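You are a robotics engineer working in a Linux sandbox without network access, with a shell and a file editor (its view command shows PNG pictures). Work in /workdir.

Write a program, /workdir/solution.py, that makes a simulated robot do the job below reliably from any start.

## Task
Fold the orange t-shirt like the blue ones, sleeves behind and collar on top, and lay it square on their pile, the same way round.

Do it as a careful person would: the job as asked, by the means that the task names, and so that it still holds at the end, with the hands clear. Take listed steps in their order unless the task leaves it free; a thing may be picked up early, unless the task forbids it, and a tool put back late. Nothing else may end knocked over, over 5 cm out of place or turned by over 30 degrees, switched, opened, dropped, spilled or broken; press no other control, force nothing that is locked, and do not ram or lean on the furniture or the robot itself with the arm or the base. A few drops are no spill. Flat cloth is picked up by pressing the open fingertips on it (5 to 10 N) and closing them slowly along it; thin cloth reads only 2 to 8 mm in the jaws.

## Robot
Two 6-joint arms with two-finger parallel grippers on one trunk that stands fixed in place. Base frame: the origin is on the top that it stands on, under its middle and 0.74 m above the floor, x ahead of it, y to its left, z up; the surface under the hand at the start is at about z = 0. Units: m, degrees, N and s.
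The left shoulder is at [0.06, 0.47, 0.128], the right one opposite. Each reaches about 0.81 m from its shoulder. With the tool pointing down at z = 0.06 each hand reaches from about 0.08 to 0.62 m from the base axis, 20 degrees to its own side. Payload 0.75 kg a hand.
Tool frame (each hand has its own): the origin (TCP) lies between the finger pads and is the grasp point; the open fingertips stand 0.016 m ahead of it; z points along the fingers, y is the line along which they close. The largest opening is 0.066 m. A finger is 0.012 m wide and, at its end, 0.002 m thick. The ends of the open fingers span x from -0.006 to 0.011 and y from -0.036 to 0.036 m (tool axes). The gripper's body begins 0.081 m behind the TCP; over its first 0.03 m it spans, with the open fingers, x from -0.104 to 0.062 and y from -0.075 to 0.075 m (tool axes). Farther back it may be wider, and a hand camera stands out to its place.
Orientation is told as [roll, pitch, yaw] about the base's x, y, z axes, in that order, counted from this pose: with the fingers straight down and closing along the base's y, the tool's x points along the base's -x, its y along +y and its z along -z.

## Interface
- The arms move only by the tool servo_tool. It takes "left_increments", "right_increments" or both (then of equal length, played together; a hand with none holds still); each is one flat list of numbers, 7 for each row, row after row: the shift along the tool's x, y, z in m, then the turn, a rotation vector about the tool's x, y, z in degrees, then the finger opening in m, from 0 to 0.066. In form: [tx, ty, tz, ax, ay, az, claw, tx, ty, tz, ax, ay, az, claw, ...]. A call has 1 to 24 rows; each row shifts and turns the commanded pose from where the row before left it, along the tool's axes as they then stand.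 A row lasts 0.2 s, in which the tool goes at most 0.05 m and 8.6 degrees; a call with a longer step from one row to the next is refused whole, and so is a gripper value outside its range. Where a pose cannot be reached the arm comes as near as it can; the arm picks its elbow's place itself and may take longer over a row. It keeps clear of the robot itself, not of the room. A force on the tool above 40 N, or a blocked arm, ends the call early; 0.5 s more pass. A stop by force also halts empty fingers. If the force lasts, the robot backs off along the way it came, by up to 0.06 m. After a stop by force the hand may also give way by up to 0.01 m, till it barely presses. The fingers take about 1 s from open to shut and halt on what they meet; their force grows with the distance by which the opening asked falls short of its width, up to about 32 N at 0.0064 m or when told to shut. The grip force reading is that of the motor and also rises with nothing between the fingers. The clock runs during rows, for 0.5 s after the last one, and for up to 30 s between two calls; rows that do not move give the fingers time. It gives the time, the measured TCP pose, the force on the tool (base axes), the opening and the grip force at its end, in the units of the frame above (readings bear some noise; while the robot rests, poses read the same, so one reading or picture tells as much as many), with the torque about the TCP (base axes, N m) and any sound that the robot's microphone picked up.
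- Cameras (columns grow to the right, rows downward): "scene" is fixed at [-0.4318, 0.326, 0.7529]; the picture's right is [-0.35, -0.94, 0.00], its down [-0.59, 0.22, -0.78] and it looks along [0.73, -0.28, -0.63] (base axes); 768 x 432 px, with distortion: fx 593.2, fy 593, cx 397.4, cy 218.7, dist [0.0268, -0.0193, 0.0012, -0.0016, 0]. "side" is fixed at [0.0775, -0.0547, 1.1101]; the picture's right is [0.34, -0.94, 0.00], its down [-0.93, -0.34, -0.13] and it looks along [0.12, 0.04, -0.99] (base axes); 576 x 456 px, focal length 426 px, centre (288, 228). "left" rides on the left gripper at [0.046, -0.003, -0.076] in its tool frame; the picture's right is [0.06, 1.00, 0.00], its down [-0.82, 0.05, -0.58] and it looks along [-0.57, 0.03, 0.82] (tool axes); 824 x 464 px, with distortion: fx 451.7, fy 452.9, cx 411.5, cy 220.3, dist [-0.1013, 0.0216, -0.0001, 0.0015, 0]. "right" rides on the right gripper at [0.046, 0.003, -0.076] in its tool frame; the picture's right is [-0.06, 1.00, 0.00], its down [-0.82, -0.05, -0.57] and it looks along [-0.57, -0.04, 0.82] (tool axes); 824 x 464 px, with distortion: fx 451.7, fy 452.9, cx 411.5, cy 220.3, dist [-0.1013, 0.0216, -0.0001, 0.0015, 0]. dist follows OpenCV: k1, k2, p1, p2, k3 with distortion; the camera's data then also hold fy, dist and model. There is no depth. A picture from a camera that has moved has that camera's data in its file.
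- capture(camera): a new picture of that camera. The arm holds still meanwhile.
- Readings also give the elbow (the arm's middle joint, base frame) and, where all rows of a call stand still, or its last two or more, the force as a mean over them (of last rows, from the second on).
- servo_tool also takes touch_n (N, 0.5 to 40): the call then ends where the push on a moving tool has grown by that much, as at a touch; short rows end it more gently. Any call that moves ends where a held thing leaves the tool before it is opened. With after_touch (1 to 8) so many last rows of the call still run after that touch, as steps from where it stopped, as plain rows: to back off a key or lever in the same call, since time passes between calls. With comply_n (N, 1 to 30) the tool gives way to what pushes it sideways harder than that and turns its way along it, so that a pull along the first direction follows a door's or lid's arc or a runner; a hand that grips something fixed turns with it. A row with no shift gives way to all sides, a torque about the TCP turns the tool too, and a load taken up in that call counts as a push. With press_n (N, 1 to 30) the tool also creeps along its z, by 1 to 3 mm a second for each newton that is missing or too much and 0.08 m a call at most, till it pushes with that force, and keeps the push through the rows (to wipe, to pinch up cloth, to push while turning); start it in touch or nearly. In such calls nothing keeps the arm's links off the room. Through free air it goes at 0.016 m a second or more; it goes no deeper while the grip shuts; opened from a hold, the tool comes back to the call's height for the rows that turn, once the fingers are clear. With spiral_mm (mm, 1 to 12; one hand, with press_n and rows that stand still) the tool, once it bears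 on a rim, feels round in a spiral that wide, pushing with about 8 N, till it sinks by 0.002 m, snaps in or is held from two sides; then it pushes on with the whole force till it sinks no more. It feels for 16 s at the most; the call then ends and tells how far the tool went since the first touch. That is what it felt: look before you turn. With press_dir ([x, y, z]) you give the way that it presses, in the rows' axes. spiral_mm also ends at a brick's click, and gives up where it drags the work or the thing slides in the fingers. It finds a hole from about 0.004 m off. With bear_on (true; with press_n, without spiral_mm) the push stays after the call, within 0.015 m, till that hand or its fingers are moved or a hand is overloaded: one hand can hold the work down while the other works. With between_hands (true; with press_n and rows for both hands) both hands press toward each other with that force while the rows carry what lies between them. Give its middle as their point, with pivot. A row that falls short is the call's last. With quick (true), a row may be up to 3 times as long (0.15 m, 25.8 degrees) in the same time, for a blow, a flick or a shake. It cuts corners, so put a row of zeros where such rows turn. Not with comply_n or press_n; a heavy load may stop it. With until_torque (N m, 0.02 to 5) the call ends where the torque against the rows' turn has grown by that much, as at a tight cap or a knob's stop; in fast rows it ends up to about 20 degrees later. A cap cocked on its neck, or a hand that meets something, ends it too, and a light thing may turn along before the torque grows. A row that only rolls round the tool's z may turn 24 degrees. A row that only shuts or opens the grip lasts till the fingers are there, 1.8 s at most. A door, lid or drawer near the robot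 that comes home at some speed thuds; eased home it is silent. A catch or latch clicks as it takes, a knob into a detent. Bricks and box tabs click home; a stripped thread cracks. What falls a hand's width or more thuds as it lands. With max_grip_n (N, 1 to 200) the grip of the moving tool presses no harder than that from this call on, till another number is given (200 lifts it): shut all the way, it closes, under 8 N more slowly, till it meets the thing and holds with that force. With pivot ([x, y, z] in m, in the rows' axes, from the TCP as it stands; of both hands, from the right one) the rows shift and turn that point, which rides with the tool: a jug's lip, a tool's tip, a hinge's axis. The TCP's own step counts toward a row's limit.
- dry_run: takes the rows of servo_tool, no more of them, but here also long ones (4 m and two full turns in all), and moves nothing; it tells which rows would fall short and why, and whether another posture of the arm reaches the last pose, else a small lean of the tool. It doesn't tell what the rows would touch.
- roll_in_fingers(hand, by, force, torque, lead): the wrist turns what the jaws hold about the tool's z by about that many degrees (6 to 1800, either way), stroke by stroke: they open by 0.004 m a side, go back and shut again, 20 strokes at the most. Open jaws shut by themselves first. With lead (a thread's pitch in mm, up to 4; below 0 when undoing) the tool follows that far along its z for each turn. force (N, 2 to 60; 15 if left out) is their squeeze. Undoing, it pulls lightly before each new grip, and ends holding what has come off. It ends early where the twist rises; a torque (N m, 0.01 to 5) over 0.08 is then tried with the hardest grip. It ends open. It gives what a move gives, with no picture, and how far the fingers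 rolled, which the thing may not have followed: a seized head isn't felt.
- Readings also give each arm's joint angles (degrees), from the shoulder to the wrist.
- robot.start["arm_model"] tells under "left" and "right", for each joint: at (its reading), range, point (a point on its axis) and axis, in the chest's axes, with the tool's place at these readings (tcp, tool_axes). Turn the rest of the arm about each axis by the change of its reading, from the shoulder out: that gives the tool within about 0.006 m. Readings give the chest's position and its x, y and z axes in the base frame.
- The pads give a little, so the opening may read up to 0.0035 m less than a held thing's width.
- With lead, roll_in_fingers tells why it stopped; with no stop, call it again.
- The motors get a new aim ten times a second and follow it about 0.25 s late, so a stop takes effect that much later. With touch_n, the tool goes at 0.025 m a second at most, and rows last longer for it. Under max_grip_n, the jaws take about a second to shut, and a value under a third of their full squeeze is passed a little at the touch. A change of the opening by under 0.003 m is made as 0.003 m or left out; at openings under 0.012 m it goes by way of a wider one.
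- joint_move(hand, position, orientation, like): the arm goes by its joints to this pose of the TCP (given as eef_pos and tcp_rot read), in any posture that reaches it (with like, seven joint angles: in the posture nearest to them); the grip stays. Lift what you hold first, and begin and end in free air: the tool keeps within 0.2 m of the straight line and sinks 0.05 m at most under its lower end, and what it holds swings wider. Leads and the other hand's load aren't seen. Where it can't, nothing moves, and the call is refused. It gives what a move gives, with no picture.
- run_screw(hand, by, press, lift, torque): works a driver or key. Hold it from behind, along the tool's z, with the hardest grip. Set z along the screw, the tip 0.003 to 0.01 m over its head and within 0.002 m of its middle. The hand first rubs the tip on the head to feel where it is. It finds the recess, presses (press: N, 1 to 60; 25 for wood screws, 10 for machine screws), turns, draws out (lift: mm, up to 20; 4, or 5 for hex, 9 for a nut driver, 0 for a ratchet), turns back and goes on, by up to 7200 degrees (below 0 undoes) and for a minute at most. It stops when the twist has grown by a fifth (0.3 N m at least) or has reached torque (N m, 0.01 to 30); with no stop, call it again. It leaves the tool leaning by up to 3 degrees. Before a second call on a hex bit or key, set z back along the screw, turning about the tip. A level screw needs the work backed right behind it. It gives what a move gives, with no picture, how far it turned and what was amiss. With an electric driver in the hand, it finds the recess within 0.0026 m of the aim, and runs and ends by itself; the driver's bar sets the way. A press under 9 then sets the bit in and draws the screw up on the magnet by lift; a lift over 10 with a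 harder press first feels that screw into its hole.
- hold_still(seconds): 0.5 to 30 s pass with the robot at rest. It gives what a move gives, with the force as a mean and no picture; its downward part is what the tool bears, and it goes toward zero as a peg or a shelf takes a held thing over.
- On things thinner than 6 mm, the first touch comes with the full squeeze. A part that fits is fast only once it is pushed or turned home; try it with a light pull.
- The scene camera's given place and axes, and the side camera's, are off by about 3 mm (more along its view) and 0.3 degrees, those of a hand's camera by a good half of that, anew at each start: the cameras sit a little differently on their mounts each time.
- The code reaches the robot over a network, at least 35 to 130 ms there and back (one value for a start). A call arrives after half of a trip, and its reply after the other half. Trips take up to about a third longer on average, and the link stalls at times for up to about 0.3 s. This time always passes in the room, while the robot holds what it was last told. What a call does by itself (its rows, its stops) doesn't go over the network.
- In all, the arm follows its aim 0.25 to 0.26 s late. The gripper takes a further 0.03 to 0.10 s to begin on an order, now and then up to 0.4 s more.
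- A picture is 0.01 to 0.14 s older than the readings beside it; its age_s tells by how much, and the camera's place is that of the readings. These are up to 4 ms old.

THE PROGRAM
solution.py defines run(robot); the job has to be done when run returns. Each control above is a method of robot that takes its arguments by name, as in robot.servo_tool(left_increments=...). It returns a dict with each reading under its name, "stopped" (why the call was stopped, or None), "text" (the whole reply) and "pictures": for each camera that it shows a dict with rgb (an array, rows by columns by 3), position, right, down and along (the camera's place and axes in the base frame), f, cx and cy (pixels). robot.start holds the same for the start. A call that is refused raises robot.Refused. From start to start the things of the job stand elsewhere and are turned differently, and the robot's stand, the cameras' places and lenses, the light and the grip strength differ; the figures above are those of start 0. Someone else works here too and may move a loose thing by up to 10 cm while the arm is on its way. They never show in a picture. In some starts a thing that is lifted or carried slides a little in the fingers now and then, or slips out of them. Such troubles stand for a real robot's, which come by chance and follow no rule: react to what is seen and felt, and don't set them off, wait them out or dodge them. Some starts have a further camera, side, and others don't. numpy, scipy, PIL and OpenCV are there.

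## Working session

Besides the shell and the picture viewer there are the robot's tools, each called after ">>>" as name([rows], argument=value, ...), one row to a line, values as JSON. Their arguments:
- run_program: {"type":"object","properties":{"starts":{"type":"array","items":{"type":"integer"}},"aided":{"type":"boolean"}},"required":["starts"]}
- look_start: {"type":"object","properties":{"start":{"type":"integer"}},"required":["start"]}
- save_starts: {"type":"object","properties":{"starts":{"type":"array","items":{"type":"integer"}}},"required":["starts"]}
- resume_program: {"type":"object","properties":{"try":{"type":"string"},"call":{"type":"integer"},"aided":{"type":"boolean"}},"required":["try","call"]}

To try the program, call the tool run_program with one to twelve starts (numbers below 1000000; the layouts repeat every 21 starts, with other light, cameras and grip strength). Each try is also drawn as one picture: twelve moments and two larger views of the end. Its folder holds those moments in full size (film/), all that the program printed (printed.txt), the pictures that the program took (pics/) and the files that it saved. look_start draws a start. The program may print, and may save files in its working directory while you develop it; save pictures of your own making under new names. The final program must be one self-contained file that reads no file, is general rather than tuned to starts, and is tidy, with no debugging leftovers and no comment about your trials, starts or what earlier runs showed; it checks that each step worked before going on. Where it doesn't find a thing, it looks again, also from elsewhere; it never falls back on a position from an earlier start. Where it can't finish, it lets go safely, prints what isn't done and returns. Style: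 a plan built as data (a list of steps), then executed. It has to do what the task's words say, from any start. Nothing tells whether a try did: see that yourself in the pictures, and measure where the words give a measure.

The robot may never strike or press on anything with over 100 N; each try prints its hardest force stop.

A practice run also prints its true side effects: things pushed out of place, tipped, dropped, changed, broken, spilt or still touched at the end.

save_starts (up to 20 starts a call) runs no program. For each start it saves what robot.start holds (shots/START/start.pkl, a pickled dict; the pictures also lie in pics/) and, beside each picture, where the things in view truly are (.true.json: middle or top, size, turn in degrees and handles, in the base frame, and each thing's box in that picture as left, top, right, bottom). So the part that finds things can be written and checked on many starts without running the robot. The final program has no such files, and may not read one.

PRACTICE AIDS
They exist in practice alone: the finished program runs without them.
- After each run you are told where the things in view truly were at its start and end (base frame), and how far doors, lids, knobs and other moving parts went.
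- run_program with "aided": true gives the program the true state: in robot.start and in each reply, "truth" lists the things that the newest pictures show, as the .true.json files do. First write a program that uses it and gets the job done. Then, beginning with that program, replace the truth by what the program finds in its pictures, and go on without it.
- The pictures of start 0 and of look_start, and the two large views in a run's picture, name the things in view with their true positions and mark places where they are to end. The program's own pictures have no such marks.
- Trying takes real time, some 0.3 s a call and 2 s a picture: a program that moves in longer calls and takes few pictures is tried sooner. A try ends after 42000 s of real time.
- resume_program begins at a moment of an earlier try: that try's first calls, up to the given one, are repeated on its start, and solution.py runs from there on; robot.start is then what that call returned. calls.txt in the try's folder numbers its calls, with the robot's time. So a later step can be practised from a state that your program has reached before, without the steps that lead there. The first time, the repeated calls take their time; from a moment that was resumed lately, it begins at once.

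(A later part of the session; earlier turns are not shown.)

```bash
cd /workdir; ls; ls src dev; wc -l src/*.py; cat src/a_head.py
```

```text
__pycache__
dev
pics
runs
shots
solution.py
src
src_036
src_037
start0
view
dev:
build.py
e10.py
e11.py
e14.py
e15.py
e16.py
e18.py
e20.py
e22.py
e23.py
e24.py
e29.py
e30.py
e8.py
e9.py
ed.py
fake.py
fake2.py
film.py
lib0.py
lib1.py
lib2.py
lib3.py
lib4.py
lib5.py
lib6.py
logwrap.py
looks.py
mont.py
pack.py
piles.py
sheet.py
short.py
story.py
story2.py
strip.py
sum.sh
t1.py
t10.py
t11.py
t12.py
t2.py
t3.py
t4.py
t5.py
t6.py
t7.py
t8.py
t9.py
tail.py
util.py
zlog.py
zoom.py
zt.py

src:
a_head.py
b_see.py
c_arms.py
d_job.py
  133 src/a_head.py
  192 src/b_see.py
  372 src/c_arms.py
  356 src/d_job.py
 1053 total
"""Fold the orange t-shirt and lay it on the pile of blue ones.

The heap is drawn out long and opened by its ends until the neck shows.  The
shirt is then spread face up by its shoulders, hung over its middle line and laid
down with the hem behind, and at last laid on the pile in a sideways zigzag that
turns both sleeves under.  A look from above comes before every step, and the
step is chosen by what it shows.

Units are metres and degrees; places on the table are complex numbers x + iy.
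"""
from collections import namedtuple

import cv2
import numpy as np
from scipy import ndimage
from scipy.optimize import minimize
from scipy.spatial.distance import cdist
from scipy.spatial.transform import Rotation

HANDS = ("left", "right")
TRUNK = 0j
SHOULDER = {"left": 0.06 + 0.47j, "right": 0.06 - 0.47j}
SHOULDER_Z, UPPER_ARM, FOREARM, WRIST_TO_TIP = 0.128, 0.306, 0.3, 0.216
TCP_TO_TIP = np.array([0.0025, 0.0, 0.016])
CAMERA_TO_TIP = np.array([-0.0435, 0.0, 0.092])
CAMERA_DOWN = np.array([36, -11, 160])    # the tilt, lean and spin at which a hand's camera looks down
TOOL_DOWN = Rotation.from_euler("y", 180, degrees=True)
WIDE_OPEN, EMPTY = 0.066, 0.0009    # finger openings
SAG = 0.02          # how far a hand sinks for each metre that it reaches out
SPIN_LIMIT = 160
FAR_LIMIT = 0.57    # the hands' bodies stay short of this x
WORK_MIDDLE = 0.31 + 0.15j

# The shirt, as lengths towards the collar + i * lengths to the left of the neck's middle.
HALF_WIDTH = 0.147
PRINT = -0.145 + 0.005j
NECK = np.array([-0.032 - 0.098j, -0.052j, -0.010 - 0.028j, -0.013, -0.010 + 0.028j,
                 0.052j, -0.032 + 0.098j])
SLEEVE = np.array([-0.010 + 0.028j, 0.052j, -0.05 + 0.135j, -0.125 + 0.228j, -0.2 + 0.165j])
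SHOULDER_PINCH = -0.068 + 0.128j

# A folded shirt, from its middle.
PILE_LENGTH, PILE_WIDTH, PILE_TOP = 0.229, 0.189, 0.042
PILE_SIDE = np.array([0.102, 0.105 + 0.028j, 0.1145 + 0.052j, 0.092 + 0.0945j,
                      -0.108 + 0.0945j, -0.1145 + 0.088j])
PILE_OUTLINE = np.r_[PILE_SIDE, PILE_SIDE[::-1].conj()]


class Trouble(Exception):
    """A step did not go as it should."""


# ---------------------------------------------------------------- plane geometry

def heading(degrees):
    return np.exp(1j * np.radians(degrees))


def angle(direction):
    return np.angle(direction, deg=True)


def unit(direction):
    return direction / (abs(direction) + 1e-12)


def wrap(degrees):
    return (degrees + 180) % 360 - 180


def raised(places, z):
    """Places on the table as points at the height z."""
    places = np.asarray(places)
    return np.stack([places.real, places.imag, np.broadcast_to(z, places.shape)], -1)


def below(points):
    points = np.asarray(points)
    return points[..., 0] + 1j * points[..., 1]


def spaced(line, step):
    """Points at even steps along a polyline."""
    run = np.r_[0, np.cumsum(abs(np.diff(line)))]
    return np.interp(np.arange(0, run[-1], step), run, line)


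class Frame(namedtuple("Frame", "origin axis")):
    """A shirt's own coordinates: towards the collar + i * to the left."""

    def __call__(self, own):
        return self.origin + self.axis * own

    def own(self, places):
        return (places - self.origin) / self.axis


def span(own, along=None, across=None):
    """Least and greatest coordinate of the points on a line across or along the shirt."""
    if across is None:
        line = own.imag[abs(own.real - along) < 0.003]
    else:
        line = own.real[abs(own.imag - across) < 0.003]
    return np.array([line.min(), line.max()]) if len(line) else np.zeros(2)




# ---------------------------------------------------------------- places and ways of the fold

HANG_PLACE = {"left": 0.16 + 0.31j, "right": 0.2 + 0.14j}
TRAIL_END = 0.5 - 0.06j
PILE_SEARCH = (0.2 - 0.2j, 0.35 - 0.3j, 0.35 - 0.05j)
FOLD_PLACE = Frame(0.228 + 0.088j, heading(45))    # the crease of the halved shirt
HALF_LINE = 0.062    # from the print's middle down to the crease
FOLD_LINE = 0.095    # from the shirt's middle line out to the side folds

# The hands' way over the pile: towards the collar, the left and the right hand to the left
# of the pile's middle, height over the pile, and the left and the right hand's roll.
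SHORT_DRAG = np.array([[0.018, 0.04, 0.04, 0.277, 0, 0],
                       [0.018, -0.05, -0.05, 0.232, 0, 0],
                       [0.018, -0.06, -0.07, 0.177, 0, 0],
                       [0.015, -0.06, -0.07, 0.097, 0, 0],
                       [0.009, -0.02, -0.02, 0.06, -15, 0],
                       [0, 0.043, 0.043, 0.035, -35, -5],
                       [0, 0.078, 0.09, 0.02, -45, -10]])
LONG_DRAG = np.array([[0.018, 0.04, 0.04, 0.247, 0, 0],
                      [0.018, -0.08, -0.08, 0.197, 0, 0],
                      [0.018, -0.165, -0.165, 0.137, 0, 0],
                      [0.015, -0.115, -0.115, 0.157, 0, 0],
                      [0.009, -0.04, -0.04, 0.127, 0, 0],
                      [0, 0.053, 0.053, 0.065, -35, -5],
                      [0, 0.078, 0.09, 0.02, -45, -10]])
```

```bash
cd /workdir; cat src/b_see.py
```

```text
# ---------------------------------------------------------------- pictures

CELL, CORNER, CELLS = 0.002, -0.11 - 0.5j, (345, 560)
GRID = CORNER + CELL * (np.arange(CELLS[0])[:, None] + 1j * np.arange(CELLS[1]))
OUTLINE_STEP = 0.004


def on_grid(layer, places):
    """A layer of the table's grid, read at any places."""
    cell = (np.asarray(places) - CORNER) / CELL
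    return ndimage.map_coordinates(layer, [cell.real, cell.imag], order=1, output=float)


def grown(mask, distance):
    if not mask.any():
        return mask
    return ndimage.distance_transform_edt(~mask) <= distance / CELL


def largest(mask):
    labels, count = ndimage.label(mask)
    return labels == 1 + np.argmax(np.bincount(labels.ravel())[1:]) if count else mask


def unseen(layer):
    """The hidden parts of a layer; shadows along an edge are too thin to count."""
    return grown(~grown(abs(layer) > 0.5, 0.01), 0.016)


def filled(layer, other):
    """A layer with its unseen parts taken from another."""
    return np.where(unseen(layer) & (abs(other) > abs(layer)), other, layer)


class Picture:
    """A picture in which orange and blue are 1, other things -1, and the dark robot 0."""

    def __init__(self, data):
        self.data = data
        self.position = np.array(data["position"], float)
        self.axes = np.array([data["right"], data["down"], data["along"]], float)
        rgb = cv2.GaussianBlur(data["rgb"].astype(np.float32), (0, 0), 0.6)
        light = rgb.sum(-1)
        warmth = (1.5 * rgb[..., 0] - 0.5 * light) / (light + 30)
        grey, coloured = abs(warmth) < 0.06, (warmth > 0.2) | (warmth < -0.12)
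        table = max(np.percentile(light[grey], 85) if grey.any() else 0,
                    1.7 * np.median(light[coloured]) if coloured.any() else 0)
        bright = light > 0.52 * table
        if (grey & bright).any():
            warmth -= np.median(warmth[grey & bright])
        orange = (warmth > 0.15) & (light > 0.15 * table)
        blue = (warmth < -0.095) & (light > 0.1 * table)
        self.orange = np.where(orange, 1, -1.0 * (bright | blue)).astype(np.float32)
        self.blue = np.where(blue, 1, -1.0 * bright).astype(np.float32) * ~orange

    def read(self, layer, places, z):
        """What a layer shows at places at the height z; 0 outside the picture."""
        x, y, depth = np.moveaxis((raised(places, z) - self.position) @ self.axes.T, -1, 0)
        x, y = x / np.maximum(depth, 1e-3), y / np.maximum(depth, 1e-3)
        r = x * x + y * y
        k1, k2, p1, p2, k3 = self.data.get("dist", (0,) * 5)
        gain = 1 + k1 * r + k2 * r ** 2 + k3 * r ** 3
        column = (x * gain + 2 * p1 * x * y + p2 * (r + 2 * x * x)) * self.data["f"]
        row = (y * gain + p1 * (r + 2 * y * y) + 2 * p2 * x * y) * self.data.get("fy", self.data["f"])
        pixel = [row + self.data["cy"], column + self.data["cx"]]
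        return ndimage.map_coordinates(layer, pixel, order=1) * (r < 2)

    def align(self, reference, z):
        """Turn a hand's camera, whose aim reads some degrees off, to agree with a map of the shirt."""
        seen = self.read(self.orange, GRID, z)
        shirt = largest(seen > 0.5)
        rim = grown(shirt, 0.012) & grown(seen < -0.5, 0.012) & (abs(seen) > 0.5)
        if rim.sum() < 300:
            return
        rays, sign = raised(GRID[rim][::4], z) - self.position, np.sign(seen[rim][::4])

        def misfit(turn, layer):
            turned = Rotation.from_rotvec(turn, degrees=True).apply(rays)
            hits = below(self.position + turned * (z - self.position[2]) / turned[:, 2:])
            return 0.0005 * np.dot(turn, turn) - np.mean(sign * on_grid(layer, hits))

        coarse, fine = (ndimage.gaussian_filter(reference, blur) for blur in (3, 1.2))
        turns = np.mgrid[-6:7, -6:7, -4:5:4].reshape(3, -1).T
        turn = min(turns, key=lambda turn: misfit(turn, coarse))
        turn = minimize(misfit, turn, (fine,), "Nelder-Mead",
                        options={"initial_simplex": turn + np.eye(4, 3), "xatol": 0.05}).x
        self.axes = Rotation.from_rotvec(turn, degrees=True).apply(self.axes)

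    def shift_of(self, reference, place, z):
        """How far the shirt lies from its map around a place, and how well the two then agree."""
        reach, play = 35, 15

        def patch(size):
            steps = CELL * np.arange(-size, size + 1)
            return place + steps[:, None] + 1j * steps

        seen = self.read(self.orange, patch(reach), z) * np.exp(-abs(patch(reach) - place) ** 2 / 0.05 ** 2)
        known = on_grid(reference, patch(reach + play))
        score = cv2.matchTemplate(known.astype(np.float32), seen.astype(np.float32), cv2.TM_CCORR)
        shifts = place - patch(play)
        best = np.argmax(score - 1.2e5 * abs(shifts) ** 2)
        return shifts.flat[best], score.flat[best] / (abs(seen).sum() + 1)


class Shirt:
    """The orange shirt as seen from above."""

    def __init__(self, seen):
        self.seen = seen
        orange = largest(ndimage.binary_closing(seen > 0))
        self.mask = ndimage.binary_fill_holes(orange)
        self.places = GRID[self.mask]
        if len(self.places) * CELL ** 2 < 0.008:
            raise Trouble("the orange shirt is not in sight")
        self.white = GRID[ndimage.binary_opening(self.mask & ~orange & (seen < -0.5), iterations=2)]
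        self.print = self.white.mean() if 0.0025 < len(self.white) * CELL ** 2 < 0.006 else None
        smooth = ndimage.gaussian_filter(self.mask.astype(float), 1) > 0.5
        contours = cv2.findContours(smooth.astype(np.uint8), cv2.RETR_EXTERNAL, cv2.CHAIN_APPROX_NONE)[0]
        columns, rows = max(contours, key=len)[:, 0].T
        line = ndimage.gaussian_filter1d(GRID[rows, columns], 1.5, mode="wrap")
        if (line.conj() * np.roll(line, -1)).imag.sum() < 0:
            line = line[::-1]
        self.outline = line = spaced(np.r_[line, line[0]], OUTLINE_STEP)
        before, after = np.roll(line, 6), np.roll(line, -6)
        self.sharpness = ((before - line) / unit(after - before)).imag

    def inside(self, place, depth=0.02):
        """The place that far in from a point of the outline."""
        near = self.places[abs(self.places - place) < 0.04]
        return place + depth * unit(near.mean() - place)

    def match(self, shape):
        """For each point of the outline, how far the stretch from there on is from a shape, and its frame."""
        shape = spaced(shape, OUTLINE_STEP)
        count, middle = len(self.outline), shape.mean()
        stretch = self.outline[(np.arange(count)[:, None] + np.arange(len(shape))) % count]
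        turn = unit(stretch @ (shape - middle).conj())
        origin = stretch.mean(1) - turn * middle
        misfit = np.sqrt(np.mean(abs(stretch - origin[:, None] - turn[:, None] * shape) ** 2, 1))
        return misfit, list(map(Frame, origin, turn))

    def corner(self, score):
        """The point of the outline with the best score, sharp corners preferred."""
        return self.outline[np.argmax(score + 2.5 * self.sharpness)]

    def neck(self, expected):
        """The outline, begun at the neck's middle, or None where no neck shows in it near a place."""
        half = round(abs(np.diff(NECK)).sum() / 2 / OUTLINE_STEP)
        misfit = np.roll(self.match(NECK)[0], half) + (abs(self.outline - expected) > 0.08)
        return np.roll(self.outline, -np.argmin(misfit)) if misfit.min() < 0.0055 else None


def fit_pile(pictures, guess, reach, turn):
    """The pile's frame near a guess, and the share of its outline that the pictures confirm."""
    own = spaced(np.r_[PILE_OUTLINE, PILE_OUTLINE[0]], 0.008)
    outward = -1j * unit(np.roll(own, -1) - np.roll(own, 1))

    def edges(pose, blur):
        frame = Frame(pose[0] + 1j * pose[1], heading(300 * pose[2]))
        places, normals = frame(own), frame.axis * outward
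        found = []
        for picture in pictures:
            facing = ((below(picture.position) - places) / normals).real > 0
            z = np.where(facing, 0.006, PILE_TOP - 0.004)
            depths = blur * np.array([[-1.5], [-0.9], [-0.3], [0.3], [0.9], [1.5]])
            blue = picture.read(picture.blue, places + depths * normals, z)
            found.append((blue[:3].mean(0) - blue[3:].mean(0)) / 2)
        return frame, np.array(found)

    def misfit(pose, blur):
        return -edges(pose, blur)[1].mean()

    steps, turns = np.arange(-reach, reach + 1e-6, 0.015), np.arange(-turn, turn + 1, 10)
    poses = [(guess.origin.real + x, guess.origin.imag + y, (angle(guess.axis) + t) / 300)
             for x in steps for y in steps for t in turns]
    pose = np.array(min(poses, key=lambda pose: misfit(pose, 0.015)))
    for blur in (0.012, 0.005):
        pose = minimize(misfit, pose, (blur,), "Nelder-Mead",
                        options={"initial_simplex": pose + blur * np.eye(4, 3), "xatol": 3e-4}).x
    frame, found = edges(pose, 0.008)
    return frame, np.mean(found.max(0) > 0.4)




def find_pile(picture):
    """The frame of the blue pile in a picture, or None."""
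    blue = GRID[largest(picture.read(picture.blue, GRID, PILE_TOP) > 0.5)]
    if len(blue) * CELL ** 2 < 0.01:
        return None
    frame, confirmed = fit_pile([picture], Frame(blue.mean(), 1), 0.06, 50)
    return frame if confirmed > 0.33 else None
```

```bash
cd /workdir; cat src/c_arms.py
```

```text
# ---------------------------------------------------------------- arm geometry
# A pose is the fingertips' x, y and z; the hand's outward tilt, lean and spin, counted
# from straight down in the plane of its arm; and the opening.

def pose_at(place, z, tilt=0, spin=0, opening=0):
    return np.array([place.real, place.imag, z, tilt, 0, spin, opening], float)


def shifted(pose, by):
    return pose + np.r_[by, 0, 0, 0, 0]


def opened(pose, opening):
    return np.r_[pose[:6], opening]


def turning(axis, degrees):
    return Rotation.from_rotvec(np.asarray(degrees)[..., None] * axis, degrees=True)


def upright(yaw, pitch=0):
    """Tool axes with level fingertips, pitched so that the fingers point towards the yaw."""
    return turning([0, 0, 1], yaw) * turning([0, -1, 0], pitch) * TOOL_DOWN


def bearing(hand, points):
    return angle(below(points) - SHOULDER[hand])


def tool_axes(hand, poses):
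    own = Rotation.from_euler("YXZ", poses[..., 3:6] * [-1, 1, 1], degrees=True)
    return turning([0, 0, 1], bearing(hand, poses)) * own * TOOL_DOWN


def posed(hand, tips, axes, opening=0):
    own = turning([0, 0, 1], -bearing(hand, tips)) * axes * TOOL_DOWN
    angles = own.as_euler("YXZ", degrees=True) * [-1, 1, 1]
    return np.concatenate([tips, angles, np.full_like(tips[..., :1], opening)], -1)


def sag(hand, points):
    return SAG * abs(below(points) - SHOULDER[hand])[..., None] * [0, 0, 1]


def motor_aim(hand, poses):
    """The TCP's place and axes that bring the fingertips to these poses."""
    axes = tool_axes(hand, poses)
    return poses[..., :3] - axes.apply(TCP_TO_TIP) + sag(hand, poses), axes


def strain(hand, poses):
    """How far the wrist is from the shoulder, and how far it is bent."""
    tilt, lean = np.radians(poses[..., 3]), np.radians(poses[..., 4])
    out = abs(below(poses) - SHOULDER[hand]) - WRIST_TO_TIP * np.sin(tilt) * np.cos(lean)
    out = np.hypot(out, WRIST_TO_TIP * np.sin(lean))
    up = (poses[..., :3] + sag(hand, poses))[..., 2] - SHOULDER_Z + WRIST_TO_TIP * np.cos(tilt) * np.cos(lean)
    distance = np.hypot(out, up)
    cosine = (FOREARM ** 2 + distance ** 2 - UPPER_ARM ** 2) / (2 * FOREARM * distance)
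    return distance, 90 + np.degrees(np.arctan2(up, out) - np.arccos(cosine.clip(-1, 1)) - tilt)


def in_reach(hand, poses):
    """The poses, tilted outward as far as the arm needs and drawn in where it is too short."""
    more = np.arange(0, 125, 0.5)
    options = poses[:, None] + more[:, None] * [0, 0, 0, 1, 0, 0, 0]
    distance, bend = strain(hand, options)
    excess = np.maximum(500 * (distance - 0.59), bend - 120).clip(0)
    best = np.arange(len(poses)), np.argmin(excess + 1e-5 * more, 1)
    poses = options[best]
    poses[:, :3] -= raised(heading(bearing(hand, poses)) * (distance[best] - 0.598).clip(0), 0)
    return poses


def hull(hand, pose, fingers=True):
    """Points on the outside of a gripper."""
    slices = [(-0.097, -0.106, 0.06, 0.06), (-0.13, -0.106, 0.07, 0.06), (-0.21, -0.045, 0.045, 0.045)]
    if fingers:
        half = pose[6] / 2 + 0.004
        slices += [(0, -0.009, 0.009, half), (-0.025, -0.01, 0.01, half + 0.008), (-0.05, -0.015, 0.015, half + 0.018)]
    points = [(x, y, z) for z, back, front, side in slices
              for x in np.linspace(back, front, 5) for y in (-side, 0, side)]
    return pose[:3] + tool_axes(hand, pose).apply(points)


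# A pinch: the ridge is the way that the pinched fold runs; with a pitch, the fingers lean towards it.
# The hand must be able to spin on by `spin` afterwards.
Grip = namedtuple("Grip", "place ridge opening pitch spin z", defaults=(0.036, None, 0, 0))


def grip_poses(hand, grip, pile):
    """The poses in which a hand can make a pinch, best first."""
    turn, pitch = (a.ravel() for a in np.meshgrid(np.arange(-180, 180, 15), np.arange(-30, 51, 6)))
    if grip.pitch is None:
        cost = (wrap(2 * turn) / 60) ** 2 + (pitch / 20) ** 2
    else:
        cost = (turn / 10) ** 2 + (pitch / 10) ** 2
        pitch = pitch + grip.pitch
    tips = np.tile(raised(grip.place, grip.z), (len(turn), 1))
    poses = posed(hand, tips, upright(angle(grip.ridge) + turn, pitch), grip.opening)
    distance, bend = strain(hand, poses + [0, 0, 0.025, 0, 0, 0, 0])
    cost += (np.maximum(abs(poses[:, 5]), abs(poses[:, 5] + grip.spin)) / 135) ** 6 + (poses[:, 5] / 200) ** 2
    fit = (distance < 0.589) & (bend < 118) & (abs(poses[:, 5]) < SPIN_LIMIT) & (pitch > -36) & (pitch < 52)
    for pose in poses[fit][np.argsort(cost[fit])]:
        points = hull(hand, pose)
        own = pile.own(below(points[points[:, 2] < PILE_TOP + 0.005]))
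        on_pile = (abs(own.real) < PILE_LENGTH / 2 + 0.004) & (abs(own.imag) < PILE_WIDTH / 2 + 0.004)
        if points[:, 0].max() < FAR_LIMIT and not on_pile.any():
            yield pose


PARK = {"left": pose_at(0.253 + 0.623j, 0.285, 20, 0, WIDE_OPEN),
        "right": pose_at(0.273 - 0.552j, 0.285, 20, 0, WIDE_OPEN)}


# ---------------------------------------------------------------- moving

class Arms:
    """The two arms: where they were sent, and what they last reported."""

    def __init__(self, robot):
        self.robot, self.reading = robot, robot.start
        self.sent, self.astray = {}, set()
        self.take_stock(HANDS)

    def measured(self, hand):
        axes = Rotation.from_euler("xyz", self.reading[f"{hand}_tcp_rot"], degrees=True) * TOOL_DOWN
        tip = self.reading[f"{hand}_eef_pos"] + axes.apply(TCP_TO_TIP)
        return posed(hand, tip, axes, min(self.reading[f"{hand}_opening"], WIDE_OPEN))

    def take_stock(self, hands):
        """After a stop the arms go on from where they are."""
        for hand in hands:
            pose = self.measured(hand)
            self.sent[hand] = opened(shifted(pose, -sag(hand, pose)), self.sent.get(hand, pose)[6])
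            self.astray.add(hand)

    def holds(self, hand):
        return self.sent[hand][6] == 0 and self.reading[f"{hand}_opening"] > EMPTY

    def is_parked(self, hand):
        return np.allclose(self.sent[hand], PARK[hand], atol=1e-3)

    def picture(self, camera):
        return Picture(self.robot.capture(camera=camera)["pictures"][camera])

    def track(self, ways, step, turn):
        """Poses for the hands together through their waypoints, at most a step and a turn apart."""
        count = max(len(way) for way in ways.values())
        at = np.linspace(0, count, max(120, 12 * count) + 1)
        dense, effort = {}, np.full(len(at) - 1, 1e-6)
        for hand, way in ways.items():
            corners = np.array([self.sent[hand], *way])
            poses = np.stack([np.interp(at, range(len(corners)), part) for part in corners.T], 1)
            poses[1:] = in_reach(hand, poses[1:])
            axes = tool_axes(hand, poses)
            effort = np.max([effort, np.linalg.norm(np.diff(poses[:, :3], axis=0), axis=1) / step,
                             np.degrees((axes[:-1].inv() * axes[1:]).magnitude()) / turn], 0)
            dense[hand] = poses
        effort = np.r_[0, np.cumsum(effort)]
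        shares = np.ones(int(np.ceil(effort[-1])))
        if len(shares) > 2:
            shares = np.r_[0.5, shares[1:], 0.5]
        at = effort[-1] * np.cumsum(shares) / shares.sum()
        return {hand: np.stack([np.interp(at, effort, part) for part in poses.T], 1)
                for hand, poses in dense.items()}

    def rows(self, tracks, longest):
        """The tracks as servo rows, split where a row would be too long."""
        steps = {}
        for hand, poses in tracks.items():
            places, axes = motor_aim(hand, np.array([self.sent[hand], *poses]))
            back = axes[:-1].inv()
            steps[hand] = np.c_[back.apply(np.diff(places, axis=0)), (back * axes[1:]).as_rotvec(degrees=True),
                                np.array(poses)[:, 6].clip(0, WIDE_OPEN)]
        sizes = [np.linalg.norm(step[:, i:i + 3], axis=1) / limit
                 for step in steps.values() for i, limit in ((0, 0.0499), (3, 8.59))]
        parts = np.ceil(np.max(sizes, 0) / longest).clip(1).astype(int)
        return {f"{hand}_increments": np.array([
            np.r_[turning(row[3:6], -k / n).apply(row[:3] / n), row[3:6] / n, row[6]]
            for row, n in zip(step, parts) for k in range(n)]) for hand, step in steps.items()}

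    def play(self, tracks, quick=False):
        rows = self.rows(tracks, 3 if quick else 1)
        self.sent.update({hand: poses[-1] for hand, poses in tracks.items()})
        fell_short = False
        for first in range(0, len(next(iter(rows.values()))), 24):
            call = {name: part[first:first + 24].ravel().tolist() for name, part in rows.items()}
            self.reading = self.robot.servo_tool(**call, quick=quick)
            if self.reading["stopped"]:
                self.take_stock(tracks)
                raise Trouble(self.reading["stopped"])
            fell_short |= "out of reach" in self.reading["text"]
        if fell_short:
            self.astray.update(tracks)
            if any(np.linalg.norm((self.measured(hand) - self.sent[hand])[:3]) > 0.03 for hand in tracks):
                self.take_stock(tracks)
                raise Trouble("a place was out of reach")

    def move(self, ways, step=0.046, rest=0, quick=False):
        tracks = self.track(ways, 0.09, 18) if quick else self.track(ways, step, 8.2)
        self.play({hand: [*poses] + [poses[-1]] * rest for hand, poses in tracks.items()}, quick)

    def nudge(self, shifts):
        self.play({hand: [shifted(self.sent[hand], by)] for hand, by in shifts.items()})

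    def set_fingers(self, hands, opening):
        self.play({hand: [opened(self.sent[hand], opening)] for hand in hands})

    def can_move(self, ways):
        rows = self.rows(self.track(ways, 0.08, 20), 10)
        call = {name: part[:24].ravel().tolist() for name, part in rows.items()}
        return "every row is in reach" in self.robot.dry_run(**call)["text"]

    def park(self, hands=HANDS):
        """Take empty hands out of the way and out of the cameras' view."""
        ways = {}
        for hand in hands:
            if not self.is_parked(hand):
                ways[hand] = [shifted((self.sent[hand] + PARK[hand]) / 2, [0.02, 0, 0.03]), PARK[hand]]
        if ways:
            self.move(ways, quick=True)
        for hand in sorted(self.astray & set(hands)):
            place, axes = motor_aim(hand, PARK[hand])
            self.reading = self.robot.joint_move(
                hand=hand, position=place.tolist(), like=[0, 0, 0, 90, 0, 90, 0],
                orientation=(axes * TOOL_DOWN).as_euler("xyz", degrees=True).tolist())
            if self.reading["stopped"]:
                self.take_stock([hand])
                raise Trouble(self.reading["stopped"])
            self.astray.remove(hand)

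    def view(self, place, height=0.52):
        """A picture from above a place, by the camera of the nearer hand."""
        hand, other = sorted(HANDS, key=lambda hand: abs(place - SHOULDER[hand]))
        out = place - SHOULDER[hand]
        reach = np.clip(abs(out), 0.3, 0.45)
        tilt = np.degrees(np.arctan2(abs(out) - reach, height))
        pose = np.r_[raised(SHOULDER[hand] + reach * unit(out), height), CAMERA_DOWN + [tilt, 0, 0], WIDE_OPEN]
        self.park([other])
        self.move({hand: [shifted(pose, tool_axes(hand, pose).apply(CAMERA_TO_TIP))]}, rest=2, quick=True)
        return self.picture(hand)

    def approach(self, grips, pile):
        """Ways to just above the pinches that keep clear of the robot and of each other, or None."""
        ways, taken = {}, np.array([[9.0, 9, 9]])
        for hand, grip in grips.items():
            refused = []
            for pose in grip_poses(hand, grip, pile):
                points = hull(hand, pose)
                crowded = grip.pitch is None and cdist(points, taken).min() < 0.03
                if crowded or any(abs(pose - other).max() < 20 for other in refused):
                    continue
                ways[hand] = [shifted(pose, [0, 0, z]) for z in (0.13, 0.03, 0)]
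                if self.can_move(ways):
                    taken = points
                    break
                refused.append(ways.pop(hand)[-1])
                if len(refused) > 7:
                    break
            if hand not in ways:
                return None
        return ways

    def pinch(self, shirt, choices, pile):
        """Pinch the cloth in the first of the chosen ways that the arms can take, and lift it a little."""
        for grips in choices:
            ways = self.approach(grips, pile)
            if ways:
                break
        else:
            raise Trouble("the place to pinch is out of reach")
        self.move({hand: way[:1] for hand, way in ways.items()}, quick=True)
        self.move({hand: way[1:2] for hand, way in ways.items()}, step=0.04, rest=1)
        self.aim(shirt, grips)
        self.press(grips)
        self.set_fingers(grips, 0)
        self.nudge({hand: [0, 0, self.measured(hand)[2] + 0.015 - self.sent[hand][2]] for hand in grips})
        self.check_hold(grips)
        return grips

    def aim(self, shirt, grips):
        """Bring the fingertips over their places on the cloth, as the hands' own cameras see it."""
        aims = {}
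        for hand, grip in grips.items():
            shift, agreement = self.picture(hand).shift_of(shirt.seen, grip.place, grip.z + 0.005)
            if agreement < 0.55:
                raise Trouble("the shirt no longer lies as it was seen")
            aims[hand] = grip.place + shift
        for _ in range(3):
            errors = {hand: aim - below(self.measured(hand)) for hand, aim in aims.items()}
            if max(map(abs, errors.values())) < 0.003:
                break
            self.nudge({hand: raised(error, -0.004) for hand, error in errors.items()})

    def press(self, grips, force=10):
        """Lower the open fingertips until they press on the cloth."""
        self.move({hand: [shifted(self.sent[hand], [0, 0, grip.z - 0.002 - self.measured(hand)[2]])]
                   for hand, grip in grips.items()}, step=0.015)
        for _ in range(6):
            shifts = {}
            for hand in grips:
                missing = force - self.reading[f"{hand}_wrist_force"][2]
                give = abs(below(self.sent[hand]) - SHOULDER[hand]) ** 2 / 280
                if missing > 2.5:
                    shifts[hand] = [0, 0, -np.clip(missing * give + 0.001, 0.003, 0.012)]
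            if not shifts:
                break
            self.nudge(shifts)

    def check_hold(self, hands):
        for hand in hands:
            if not self.holds(hand):
                raise Trouble(f"the {hand} hand holds no cloth")

    def release(self, hands, opening=0.025):
        """Open the fingers a little and draw them out of the cloth."""
        self.set_fingers(hands, opening)
        ways = {}
        for hand in hands:
            back = tool_axes(hand, self.sent[hand]).apply([0, 0, -0.04])
            ways[hand] = [shifted(self.sent[hand], back + [0, 0, 0.06])]
        self.move(ways, step=0.035)


def line_direction(line):
    """The direction of a line from the right hand to the left one; 90 when they are side by side."""
    return wrap(angle(line) - 90) + 90


class Hold:
    """Both hands on one line of the cloth, which runs from the right hand to the left one.

    A waypoint is the line's middle, its direction and its height, and may end with how far
    the left and the right hand roll about the line.  A new length is reached at the next waypoint.
    The hands' bodies stay above the floor.
    """

    def __init__(self, arms, grips, floor=0.015):
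        self.arms, self.floor = arms, floor
        left, right = (arms.measured(hand) for hand in HANDS)
        self.middle, line = below(left + right) / 2, below(left - right)
        self.direction, self.length = line_direction(line), abs(line)
        self.state = np.array([self.length, self.middle, self.direction, (left[2] + right[2]) / 2, 0, 0])
        self.axes, self.trims = {}, {hand: np.zeros(3) for hand in HANDS}
        for hand, grip in grips.items():
            closing = below(tool_axes(hand, arms.sent[hand]).apply([0, 1, 0]))
            self.axes[hand] = upright(angle(closing) - 90 - self.direction, grip.pitch or 0)

    def go(self, *waypoints, step=0.046, rest=0):
        corners = np.array([self.state] + [(self.length, *waypoint, 0, 0)[:6] for waypoint in waypoints])
        at = np.arange(1, 4 * len(waypoints) + 1) / 4
        parts = np.array([np.interp(at, range(len(corners)), part) for part in corners.T])
        middle, (length, _, direction, z, *rolls) = parts[1], parts.real
        ways = {}
        for hand, side, roll in zip(HANDS, (0.5, -0.5), rolls):
            tips = raised(middle + side * length * heading(direction), z) + self.trims[hand]
            axes = turning([0, 0, 1], direction) * turning([1, 0, 0], roll) * self.axes[hand]
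            poses = posed(hand, tips, axes)
            spins = np.unwrap(np.r_[self.arms.sent[hand][5], poses[:, 5]], period=360)
            poses[:, 5] = spins[1:].clip(-SPIN_LIMIT, SPIN_LIMIT)
            poses[:, 2] += [max(0, self.floor - hull(hand, pose, fingers=False)[:, 2].min())
                            for pose in in_reach(hand, poses)]
            ways[hand] = poses
        self.state = corners[-1]
        self.arms.move(ways, step, rest)
        self.arms.check_hold(HANDS)

    def trim(self):
        """From here on, make up for how far the hands have come to rest off their places."""
        self.trims = {hand: (self.arms.sent[hand] - self.arms.measured(hand))[:3] for hand in HANDS}
```

```bash
cd /workdir; cat src/d_job.py
```

```text
# ---------------------------------------------------------------- looking

class Job:
    """What is known of the shirt and the pile, and what has been done so far."""

    def __init__(self, robot):
        self.arms = Arms(robot)
        self.cameras = [name for name in ("side", "scene") if name in robot.start["pictures"]]
        self.shirt = self.pile = None
        self.pile_from_above = False
        self.taken = []      # the steps begun since the shirt was last drawn out
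        self.left_at = {}    # where the last finished step left what it "held", the "neck", "crease" or "package"
        self.draws = 0       # times drawn out in a row
        self.missed = []     # places where a pinch caught nothing

    def look(self):
        self.arms.park()
        fixed = {name: self.arms.picture(name) for name in self.cameras}
        self.look_at_shirt(fixed, PILE_TOP + 0.012 if "package" in self.left_at else 0.005)
        if "package" not in self.left_at:
            self.look_at_pile(fixed)
        self.arms.park()

    def look_at_shirt(self, fixed, z):
        """Map the shirt from above; the hands' cameras fill in what the fixed one can't see."""
        maps = {name: picture.read(picture.orange, GRID, z) for name, picture in fixed.items()}
        seen, viewed = maps.get("side", np.zeros(CELLS)), np.zeros(CELLS, bool)
        for _ in range(5):
            known = filled(seen, maps["scene"])
            shirt = largest(known > 0.5)
            if shirt.sum() * CELL ** 2 < 0.008:
                shirt = abs(GRID - WORK_MIDDLE) < 0.3
            blind = GRID[largest(grown(shirt, 0.012) & unseen(seen) & ~viewed)]
            if len(blind) < 100:
                break
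            place = blind[np.argmin(abs(blind - blind.mean()))]
            picture = self.arms.view(place)
            picture.align(known, z)
            seen = filled(seen, picture.read(picture.orange, GRID, z))
            viewed |= abs(GRID - place) < 0.06
        self.shirt = Shirt(filled(seen, maps["scene"]))

    def look_at_pile(self, fixed):
        self.pile_from_above = False
        for name, picture in fixed.items():
            pile = find_pile(picture)
            if pile:
                self.pile, self.pile_from_above = pile, name == "side"
                return
        for place in PILE_SEARCH:
            self.pile = self.pile or find_pile(self.arms.view(place))
        if not self.pile:
            raise Trouble("the blue pile is not in sight")

    def survey_pile(self):
        """Measure the pile from two heights, which shows how far the hand's camera aims off."""
        heights = np.array([0.46, 0.27])
        pictures = [self.arms.view(self.pile.origin, height) for height in heights]
        self.arms.park()
        high, low = (find_pile(picture) for picture in pictures)
        if not (high and low):
            raise Trouble("the blue pile is not in sight")
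        share = (heights[1] - PILE_TOP) / (heights[0] - heights[1])
        self.pile = Frame(low.origin + share * (low.origin - high.origin), unit(low.axis + high.axis))

    def pinch(self, choices):
        return self.arms.pinch(self.shirt, choices, self.pile)


# ---------------------------------------------------------------- how the shirt lies
# Each of these gives what its step needs to know, or None where the shirt doesn't lie that way.

def tips(job):
    """Points of the outline, those farthest from where the shirt was last held first."""
    shirt = job.shirt
    score = abs(shirt.outline - job.left_at.get("held", shirt.places.mean()))
    for place in job.missed:
        score[abs(shirt.outline - place) < 0.04] -= 0.1
    found = []
    for _ in range(8):
        found.append(shirt.corner(score))
        score[abs(shirt.outline - found[-1]) < 0.04] = -1
    return found


def long_ends(job):
    """The two ends of a shirt that was drawn out long enough for them to be corners."""
    low = tips(job)[0]
    held = job.shirt.corner(abs(job.shirt.outline - low))
    return (low, held) if job.draws and abs(held - low) > 0.45 - 0.03 * job.draws else None


def open_sides(job):
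    """Shoulders whose sleeve lies open, each with the hem's corner below it."""
    shirt, found = job.shirt, []
    for mirror, order in ((np.asarray, 1), (np.conj, -1)):
        misfit, frames = shirt.match(mirror(SLEEVE)[::order])
        frame = frames[misfit.argmin()]
        hem = shirt.corner((mirror(frame.own(shirt.outline)) / heading(150)).real)
        shoulder = frame(mirror(SHOULDER_PINCH))
        if misfit.min() < 0.0055 and 0.24 < abs(hem - shoulder) < 0.42:
            found.append((misfit.min(), shirt.inside(hem), shoulder))
    return [side[1:] for side in sorted(found)] if found and "held" in job.left_at and not job.draws else None


def shoulders(job):
    """The own left and right shoulder of a shirt that was laid flat, whichever face is up."""
    outline = job.shirt.neck(job.left_at.get("neck", np.inf))
    if outline is None:
        return None
    steps = round(0.15 / OUTLINE_STEP)
    left, right = (job.shirt.inside(outline[i], 0.021) for i in (steps, -steps))
    chest = Frame(outline[0], -1j * unit(left - right))(PRINT)
    if np.sum(abs(job.shirt.white - chest) < 0.08) * CELL ** 2 < 0.0006:
        left, right = right, left
    return (left, right) if abs(left - right) > 0.19 and abs(line_direction(left - right) - 90) < 118 else None


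def spread_frame(job):
    """The frame, at the print, of a shirt spread face up with its collar far; and its half width."""
    shirt = job.shirt
    if shirt.print is None:
        return None
    frame, stations = Frame(shirt.print, 1), np.arange(-0.22, -0.095, 0.01)
    for _ in range(3):
        own = frame.own(shirt.places)
        sides = np.array([span(own, along=along) for along in stations])
        slope, offset = np.polyfit(stations, sides.mean(1), 1)
        frame = Frame(frame(1j * offset), frame.axis * unit(1 + 1j * slope))
    own, half_widths = frame.own(shirt.places), np.diff(sides)[:, 0] / 2
    ends = np.array([span(own, across=across) for across in (-0.06, 0.06)])
    checks = [abs(angle(frame.axis)) < 30,
              abs(half_widths - HALF_WIDTH).max() < 0.022,
              abs(frame.own(shirt.print).imag - PRINT.imag) < 0.025,
              abs(ends - [-0.26, 0.15]).max() < 0.032]
    return (frame, np.median(half_widths)) if all(checks) else None


def halved_frame(job):
    """The frame, at the crease, of a shirt with its hem folded behind; and its length."""
    shirt = job.shirt
    if shirt.print is None or "crease" not in job.left_at:
        return None
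    frame, stations = Frame(shirt.print, FOLD_PLACE.axis), np.arange(-0.09, 0.091, 0.01)
    for _ in range(3):
        own = frame.own(shirt.places)
        slope, offset = np.polyfit(stations, [span(own, across=across)[0] for across in stations], 1)
        frame = Frame(frame(offset), frame.axis * unit(1 - 1j * slope))
    own = frame.own(shirt.places)
    sides = np.median([span(own, along=along) for along in (0.02, 0.025, 0.03)], 0)
    middle = (sides.mean() - PRINT.imag) / 2
    length = np.mean([span(own, across=middle + across)[1] for across in (-0.055, 0.055)])
    checks = [abs(angle(frame.axis / FOLD_PLACE.axis)) < 25,
              abs(sides - middle - [-HALF_WIDTH, HALF_WIDTH]).max() < 0.04,
              abs(frame.own(shirt.print).real - HALF_LINE) < 0.03,
              -0.024 < length - PILE_LENGTH < 0.012]
    return (Frame(frame(1j * middle), frame.axis), length) if all(checks) else None


def lies_on_pile(job):
    """Whether the shirt lies face up on the pile with its edges on the pile's."""
    if "package" not in job.left_at or job.shirt.print is None:
        return False
    own, half = job.pile.own(job.shirt.places), np.array([[PILE_LENGTH], [PILE_WIDTH]]) * [-0.5, 0.5]
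    edges = [np.median([span(own, across=across) for across in (-0.06, -0.045, 0.045, 0.06)], 0),
             np.median([span(own, along=along) for along in (-0.08, -0.04, 0, 0.04)], 0)]
    beyond = np.maximum(abs(own.real) - half[0, 1], abs(own.imag) - half[1, 1]).max()
    return abs(edges - half).max() < 0.025 and beyond < 0.035


# ---------------------------------------------------------------- the steps
# Each is given what the look found, and returns where it has left which part of the shirt.

def pair(left, right, middle, direction, opening=0.036):
    """Pinches for both hands on a line that will be carried to a middle and a direction."""
    grips = {}
    for hand, place, side in zip(HANDS, (left, right), (0.14, -0.14)):
        swing = angle((middle + side * heading(direction) - SHOULDER[hand]) / (place - SHOULDER[hand]))
        grips[hand] = Grip(place, left - right, opening, spin=direction - line_direction(left - right) - swing)
    return grips


def trail(arms, hand):
    """Hang the shirt from one hand and lay it out long."""
    over = HANG_PLACE[hand]
    arms.move({hand: [shifted(arms.sent[hand], [0, 0, 0.16]), pose_at((over + WORK_MIDDLE) / 2, 0.36, 20),
                      pose_at(over, 0.54, 40)]}, rest=1)
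    arms.check_hold([hand])
    arms.move({hand: [pose_at(over + share * (TRAIL_END - over), z, 38)
                      for share, z in ((0.03, 0.48), (0.55, 0.27), (1, 0.03))]})
    arms.release([hand], 0.035)
    return {"held": TRAIL_END}


def lay_flat(job, hold, start, end, drop, direction=90):
    """Hang the shirt, which reaches `drop` below the hands, and lay it down from start to end."""
    way = unit(end - start)
    hold.go((hold.middle, hold.direction, 0.14), (start + 0.09 * way, direction, drop + 0.05), rest=1)
    hold.go((start, direction, drop + 0.01), (end - 0.08 * way, direction, 0.085), (end, direction, 0.02))
    job.arms.release(HANDS, 0.03)
    return {"held": end}


def draw_out(job, tips):
    own = job.pile.own(job.shirt.places)
    on_pile = job.shirt.places[(abs(own.real) < 0.07) & (abs(own.imag) < 0.05)]
    if len(on_pile) * CELL ** 2 > 0.004:
        place = on_pile[np.argmin(abs(on_pile - job.pile(0.05 + 0.04j)))]
        choices = [{hand: Grip(place, job.pile.axis, 0.04, z=PILE_TOP + 0.025)} for hand in reversed(HANDS)]
    else:
        choices = [{hand: Grip(job.shirt.inside(tip), job.shirt.inside(tip) - tip, 0.04)}
                   for hand in HANDS for tip in tips]
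    job.taken.clear()
    job.missed.append(tips[0])
    hand, = job.pinch(choices)
    job.missed.clear()
    return trail(job.arms, hand)


def open_by_ends(job, ends):
    start, end = 0.14 + 0.09j, 0.465 + 0.175j
    hold = Hold(job.arms, job.pinch([pair(*map(job.shirt.inside, ends), start, 105)]))
    hold.length = 0.32
    return lay_flat(job, hold, start, end, 0.34, 105)


def lay_across(job, sides):
    """Lay the shirt with its collar to the right, where either hand reaches either shoulder."""
    start, end = 0.14 + 0.19j, 0.48 + 0.2j
    hold = Hold(job.arms, job.pinch(pair(*side, start, 90) for side in sides))
    hold.length = max(hold.length, 0.345)
    return {**lay_flat(job, hold, start, end, 0.35), "neck": end - 0.12 - 0.225j}


def spread(job, shoulders):
    start, end = 0.115 + 0.18j, 0.485 + 0.18j
    hold = Hold(job.arms, job.pinch([pair(*shoulders, WORK_MIDDLE, 90)]))
    hold.length = max(hold.length, 0.24) + 0.02
    return {**lay_flat(job, hold, start, end, 0.38), "neck": end + 0.05}


def fold_hem_behind(job, found):
    """Hang the shirt over its middle line and lay it down with the hem half underneath."""
    frame, half_width = found
    pile = FOLD_PLACE.own(job.pile(PILE_OUTLINE))
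    place = Frame(FOLD_PLACE(np.clip(pile.real.max() + 0.04, 0, 0.04)), FOLD_PLACE.axis)
    direction = angle(place.axis) + 90
    sides = frame(-HALF_LINE + (half_width - 0.018) * np.array([1j, -1j]))
    hold = Hold(job.arms, job.pinch([pair(*sides, place.origin, direction, 0.034)]))
    hold.length += 0.02
    hold.go((hold.middle, hold.direction, 0.12), (place(0.255), direction, 0.25), rest=1)
    hold.go((place(0.25), direction, 0.208), (place(0.06), direction, 0.058, -15, -20),
            (place(0.005), direction, 0.017, -25, -40), step=0.035)
    job.arms.release(HANDS, 0.02)
    return {"crease": place.origin}


def lay_on_pile(job, found):
    """Hang the shirt from its left fold line and lay it on the pile so that both sides turn under."""
    frame, length = found
    if not job.pile_from_above:
        job.survey_pile()
    crease_end, collar_end = 0.02, max(length - 0.064, 0.158)
    hold = Hold(job.arms, job.pinch([{
        "left": Grip(frame(collar_end + 1j * FOLD_LINE), frame.axis, 0.04, -17),
        "right": Grip(frame(crease_end + 1j * FOLD_LINE), frame.axis, 0.048, 26)}]), floor=PILE_TOP + 0.02)
    hold.length += 0.018
    over, way = zigzag(Frame(job.pile((crease_end + collar_end - length) / 2), job.pile.axis), hold.length)
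    hold.go((hold.middle - 0.06j * frame.axis, hold.direction, 0.2), *over, rest=1)
    hold.trim()
    job.left_at = {"package": job.pile.origin}
    hold.go(*way, step=0.025)
    job.arms.release(HANDS)
    return job.left_at


def zigzag(target, length):
    """Waypoints to beside the pile, and on over it with as long a drag as the left arm allows."""
    across = np.arange(-0.165, 0.1, 0.005)
    furthest = across[np.argmax(abs(target(0.018 + length / 2 + 1j * across) - SHOULDER["left"]) < 0.8)]
    share = np.clip((furthest - SHORT_DRAG[:, 1].min()) / (LONG_DRAG - SHORT_DRAG)[2, 1], 0, 1)
    way = []
    for along, left, right, z, left_roll, right_roll in SHORT_DRAG + share * (LONG_DRAG - SHORT_DRAG):
        left, right = max(left, furthest), max(right, furthest - 0.035)
        middle = target(along + 0.5j * (left + right))
        direction = angle(target.axis) + np.degrees(np.arcsin((left - right) / length))
        half = length / 2 * heading(direction)
        left_roll *= np.clip((0.74 - abs(middle + half - SHOULDER["left"])) / 0.14, 0, 1)
        right_roll += 25 * np.clip((0.145 - abs(middle - half - TRUNK)) / 0.03, 0, 1)
        way.append((middle, direction, PILE_TOP + z, left_roll, right_roll))
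    beside = target(0.018 + 0.1j)
    ahead = beside + max(0, 0.21 - beside.real)
    return [(ahead, angle(target.axis), PILE_TOP + 0.32)], way


# ---------------------------------------------------------------- the plan

# After each look the last step is taken whose `find` gives something and that has tries left.
Step = namedtuple("Step", "name find act tries")
PLAN = [
    Step("draw the shirt out", tips, draw_out, 1),
    Step("open it by its ends", long_ends, open_by_ends, 2),
    Step("lay it across by one side", open_sides, lay_across, 3),
    Step("spread it face up", shoulders, spread, 3),
    Step("fold the hem behind", spread_frame, fold_hem_behind, 3),
    Step("lay it on the pile with the sleeves behind", halved_frame, lay_on_pile, 3),
]
MOST_STEPS = 30


def take_next_step(job):
    for step in reversed(PLAN):
        found = step.find(job) if job.taken.count(step) < step.tries else None
        if found is not None:
            print(step.name)
            job.taken.append(step)
            job.left_at = step.act(job, found)
            job.draws = job.draws + 1 if step is PLAN[0] else 0
            return


def let_go(job):
    """Put down whatever the hands still hold, and take them clear."""
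    arms = job.arms
    for _ in range(4):
        try:
            carrier = [hand for hand in HANDS if arms.holds(hand) and arms.sent[hand][2] > 0.06][:1]
            others = [hand for hand in HANDS if hand not in carrier and not arms.is_parked(hand)]
            if others:
                arms.release(others, 0.035)
                arms.park(others)
            if carrier:
                job.left_at = {}
                job.left_at, job.draws = trail(arms, *carrier), 1
            arms.park()
            return
        except (Trouble, arms.robot.Refused) as trouble:
            print(f"  while letting go: {trouble}")


def run(robot):
    job = Job(robot)
    for count in range(MOST_STEPS + 1):
        try:
            job.look()
            if lies_on_pile(job):
                print("The shirt lies folded on the pile.")
                return
            if count < MOST_STEPS:
                take_next_step(job)
        except (Trouble, robot.Refused) as trouble:
            print(f"  {trouble}")
            let_go(job)
    print("Not done: the shirt does not lie neatly folded on the pile.")
```

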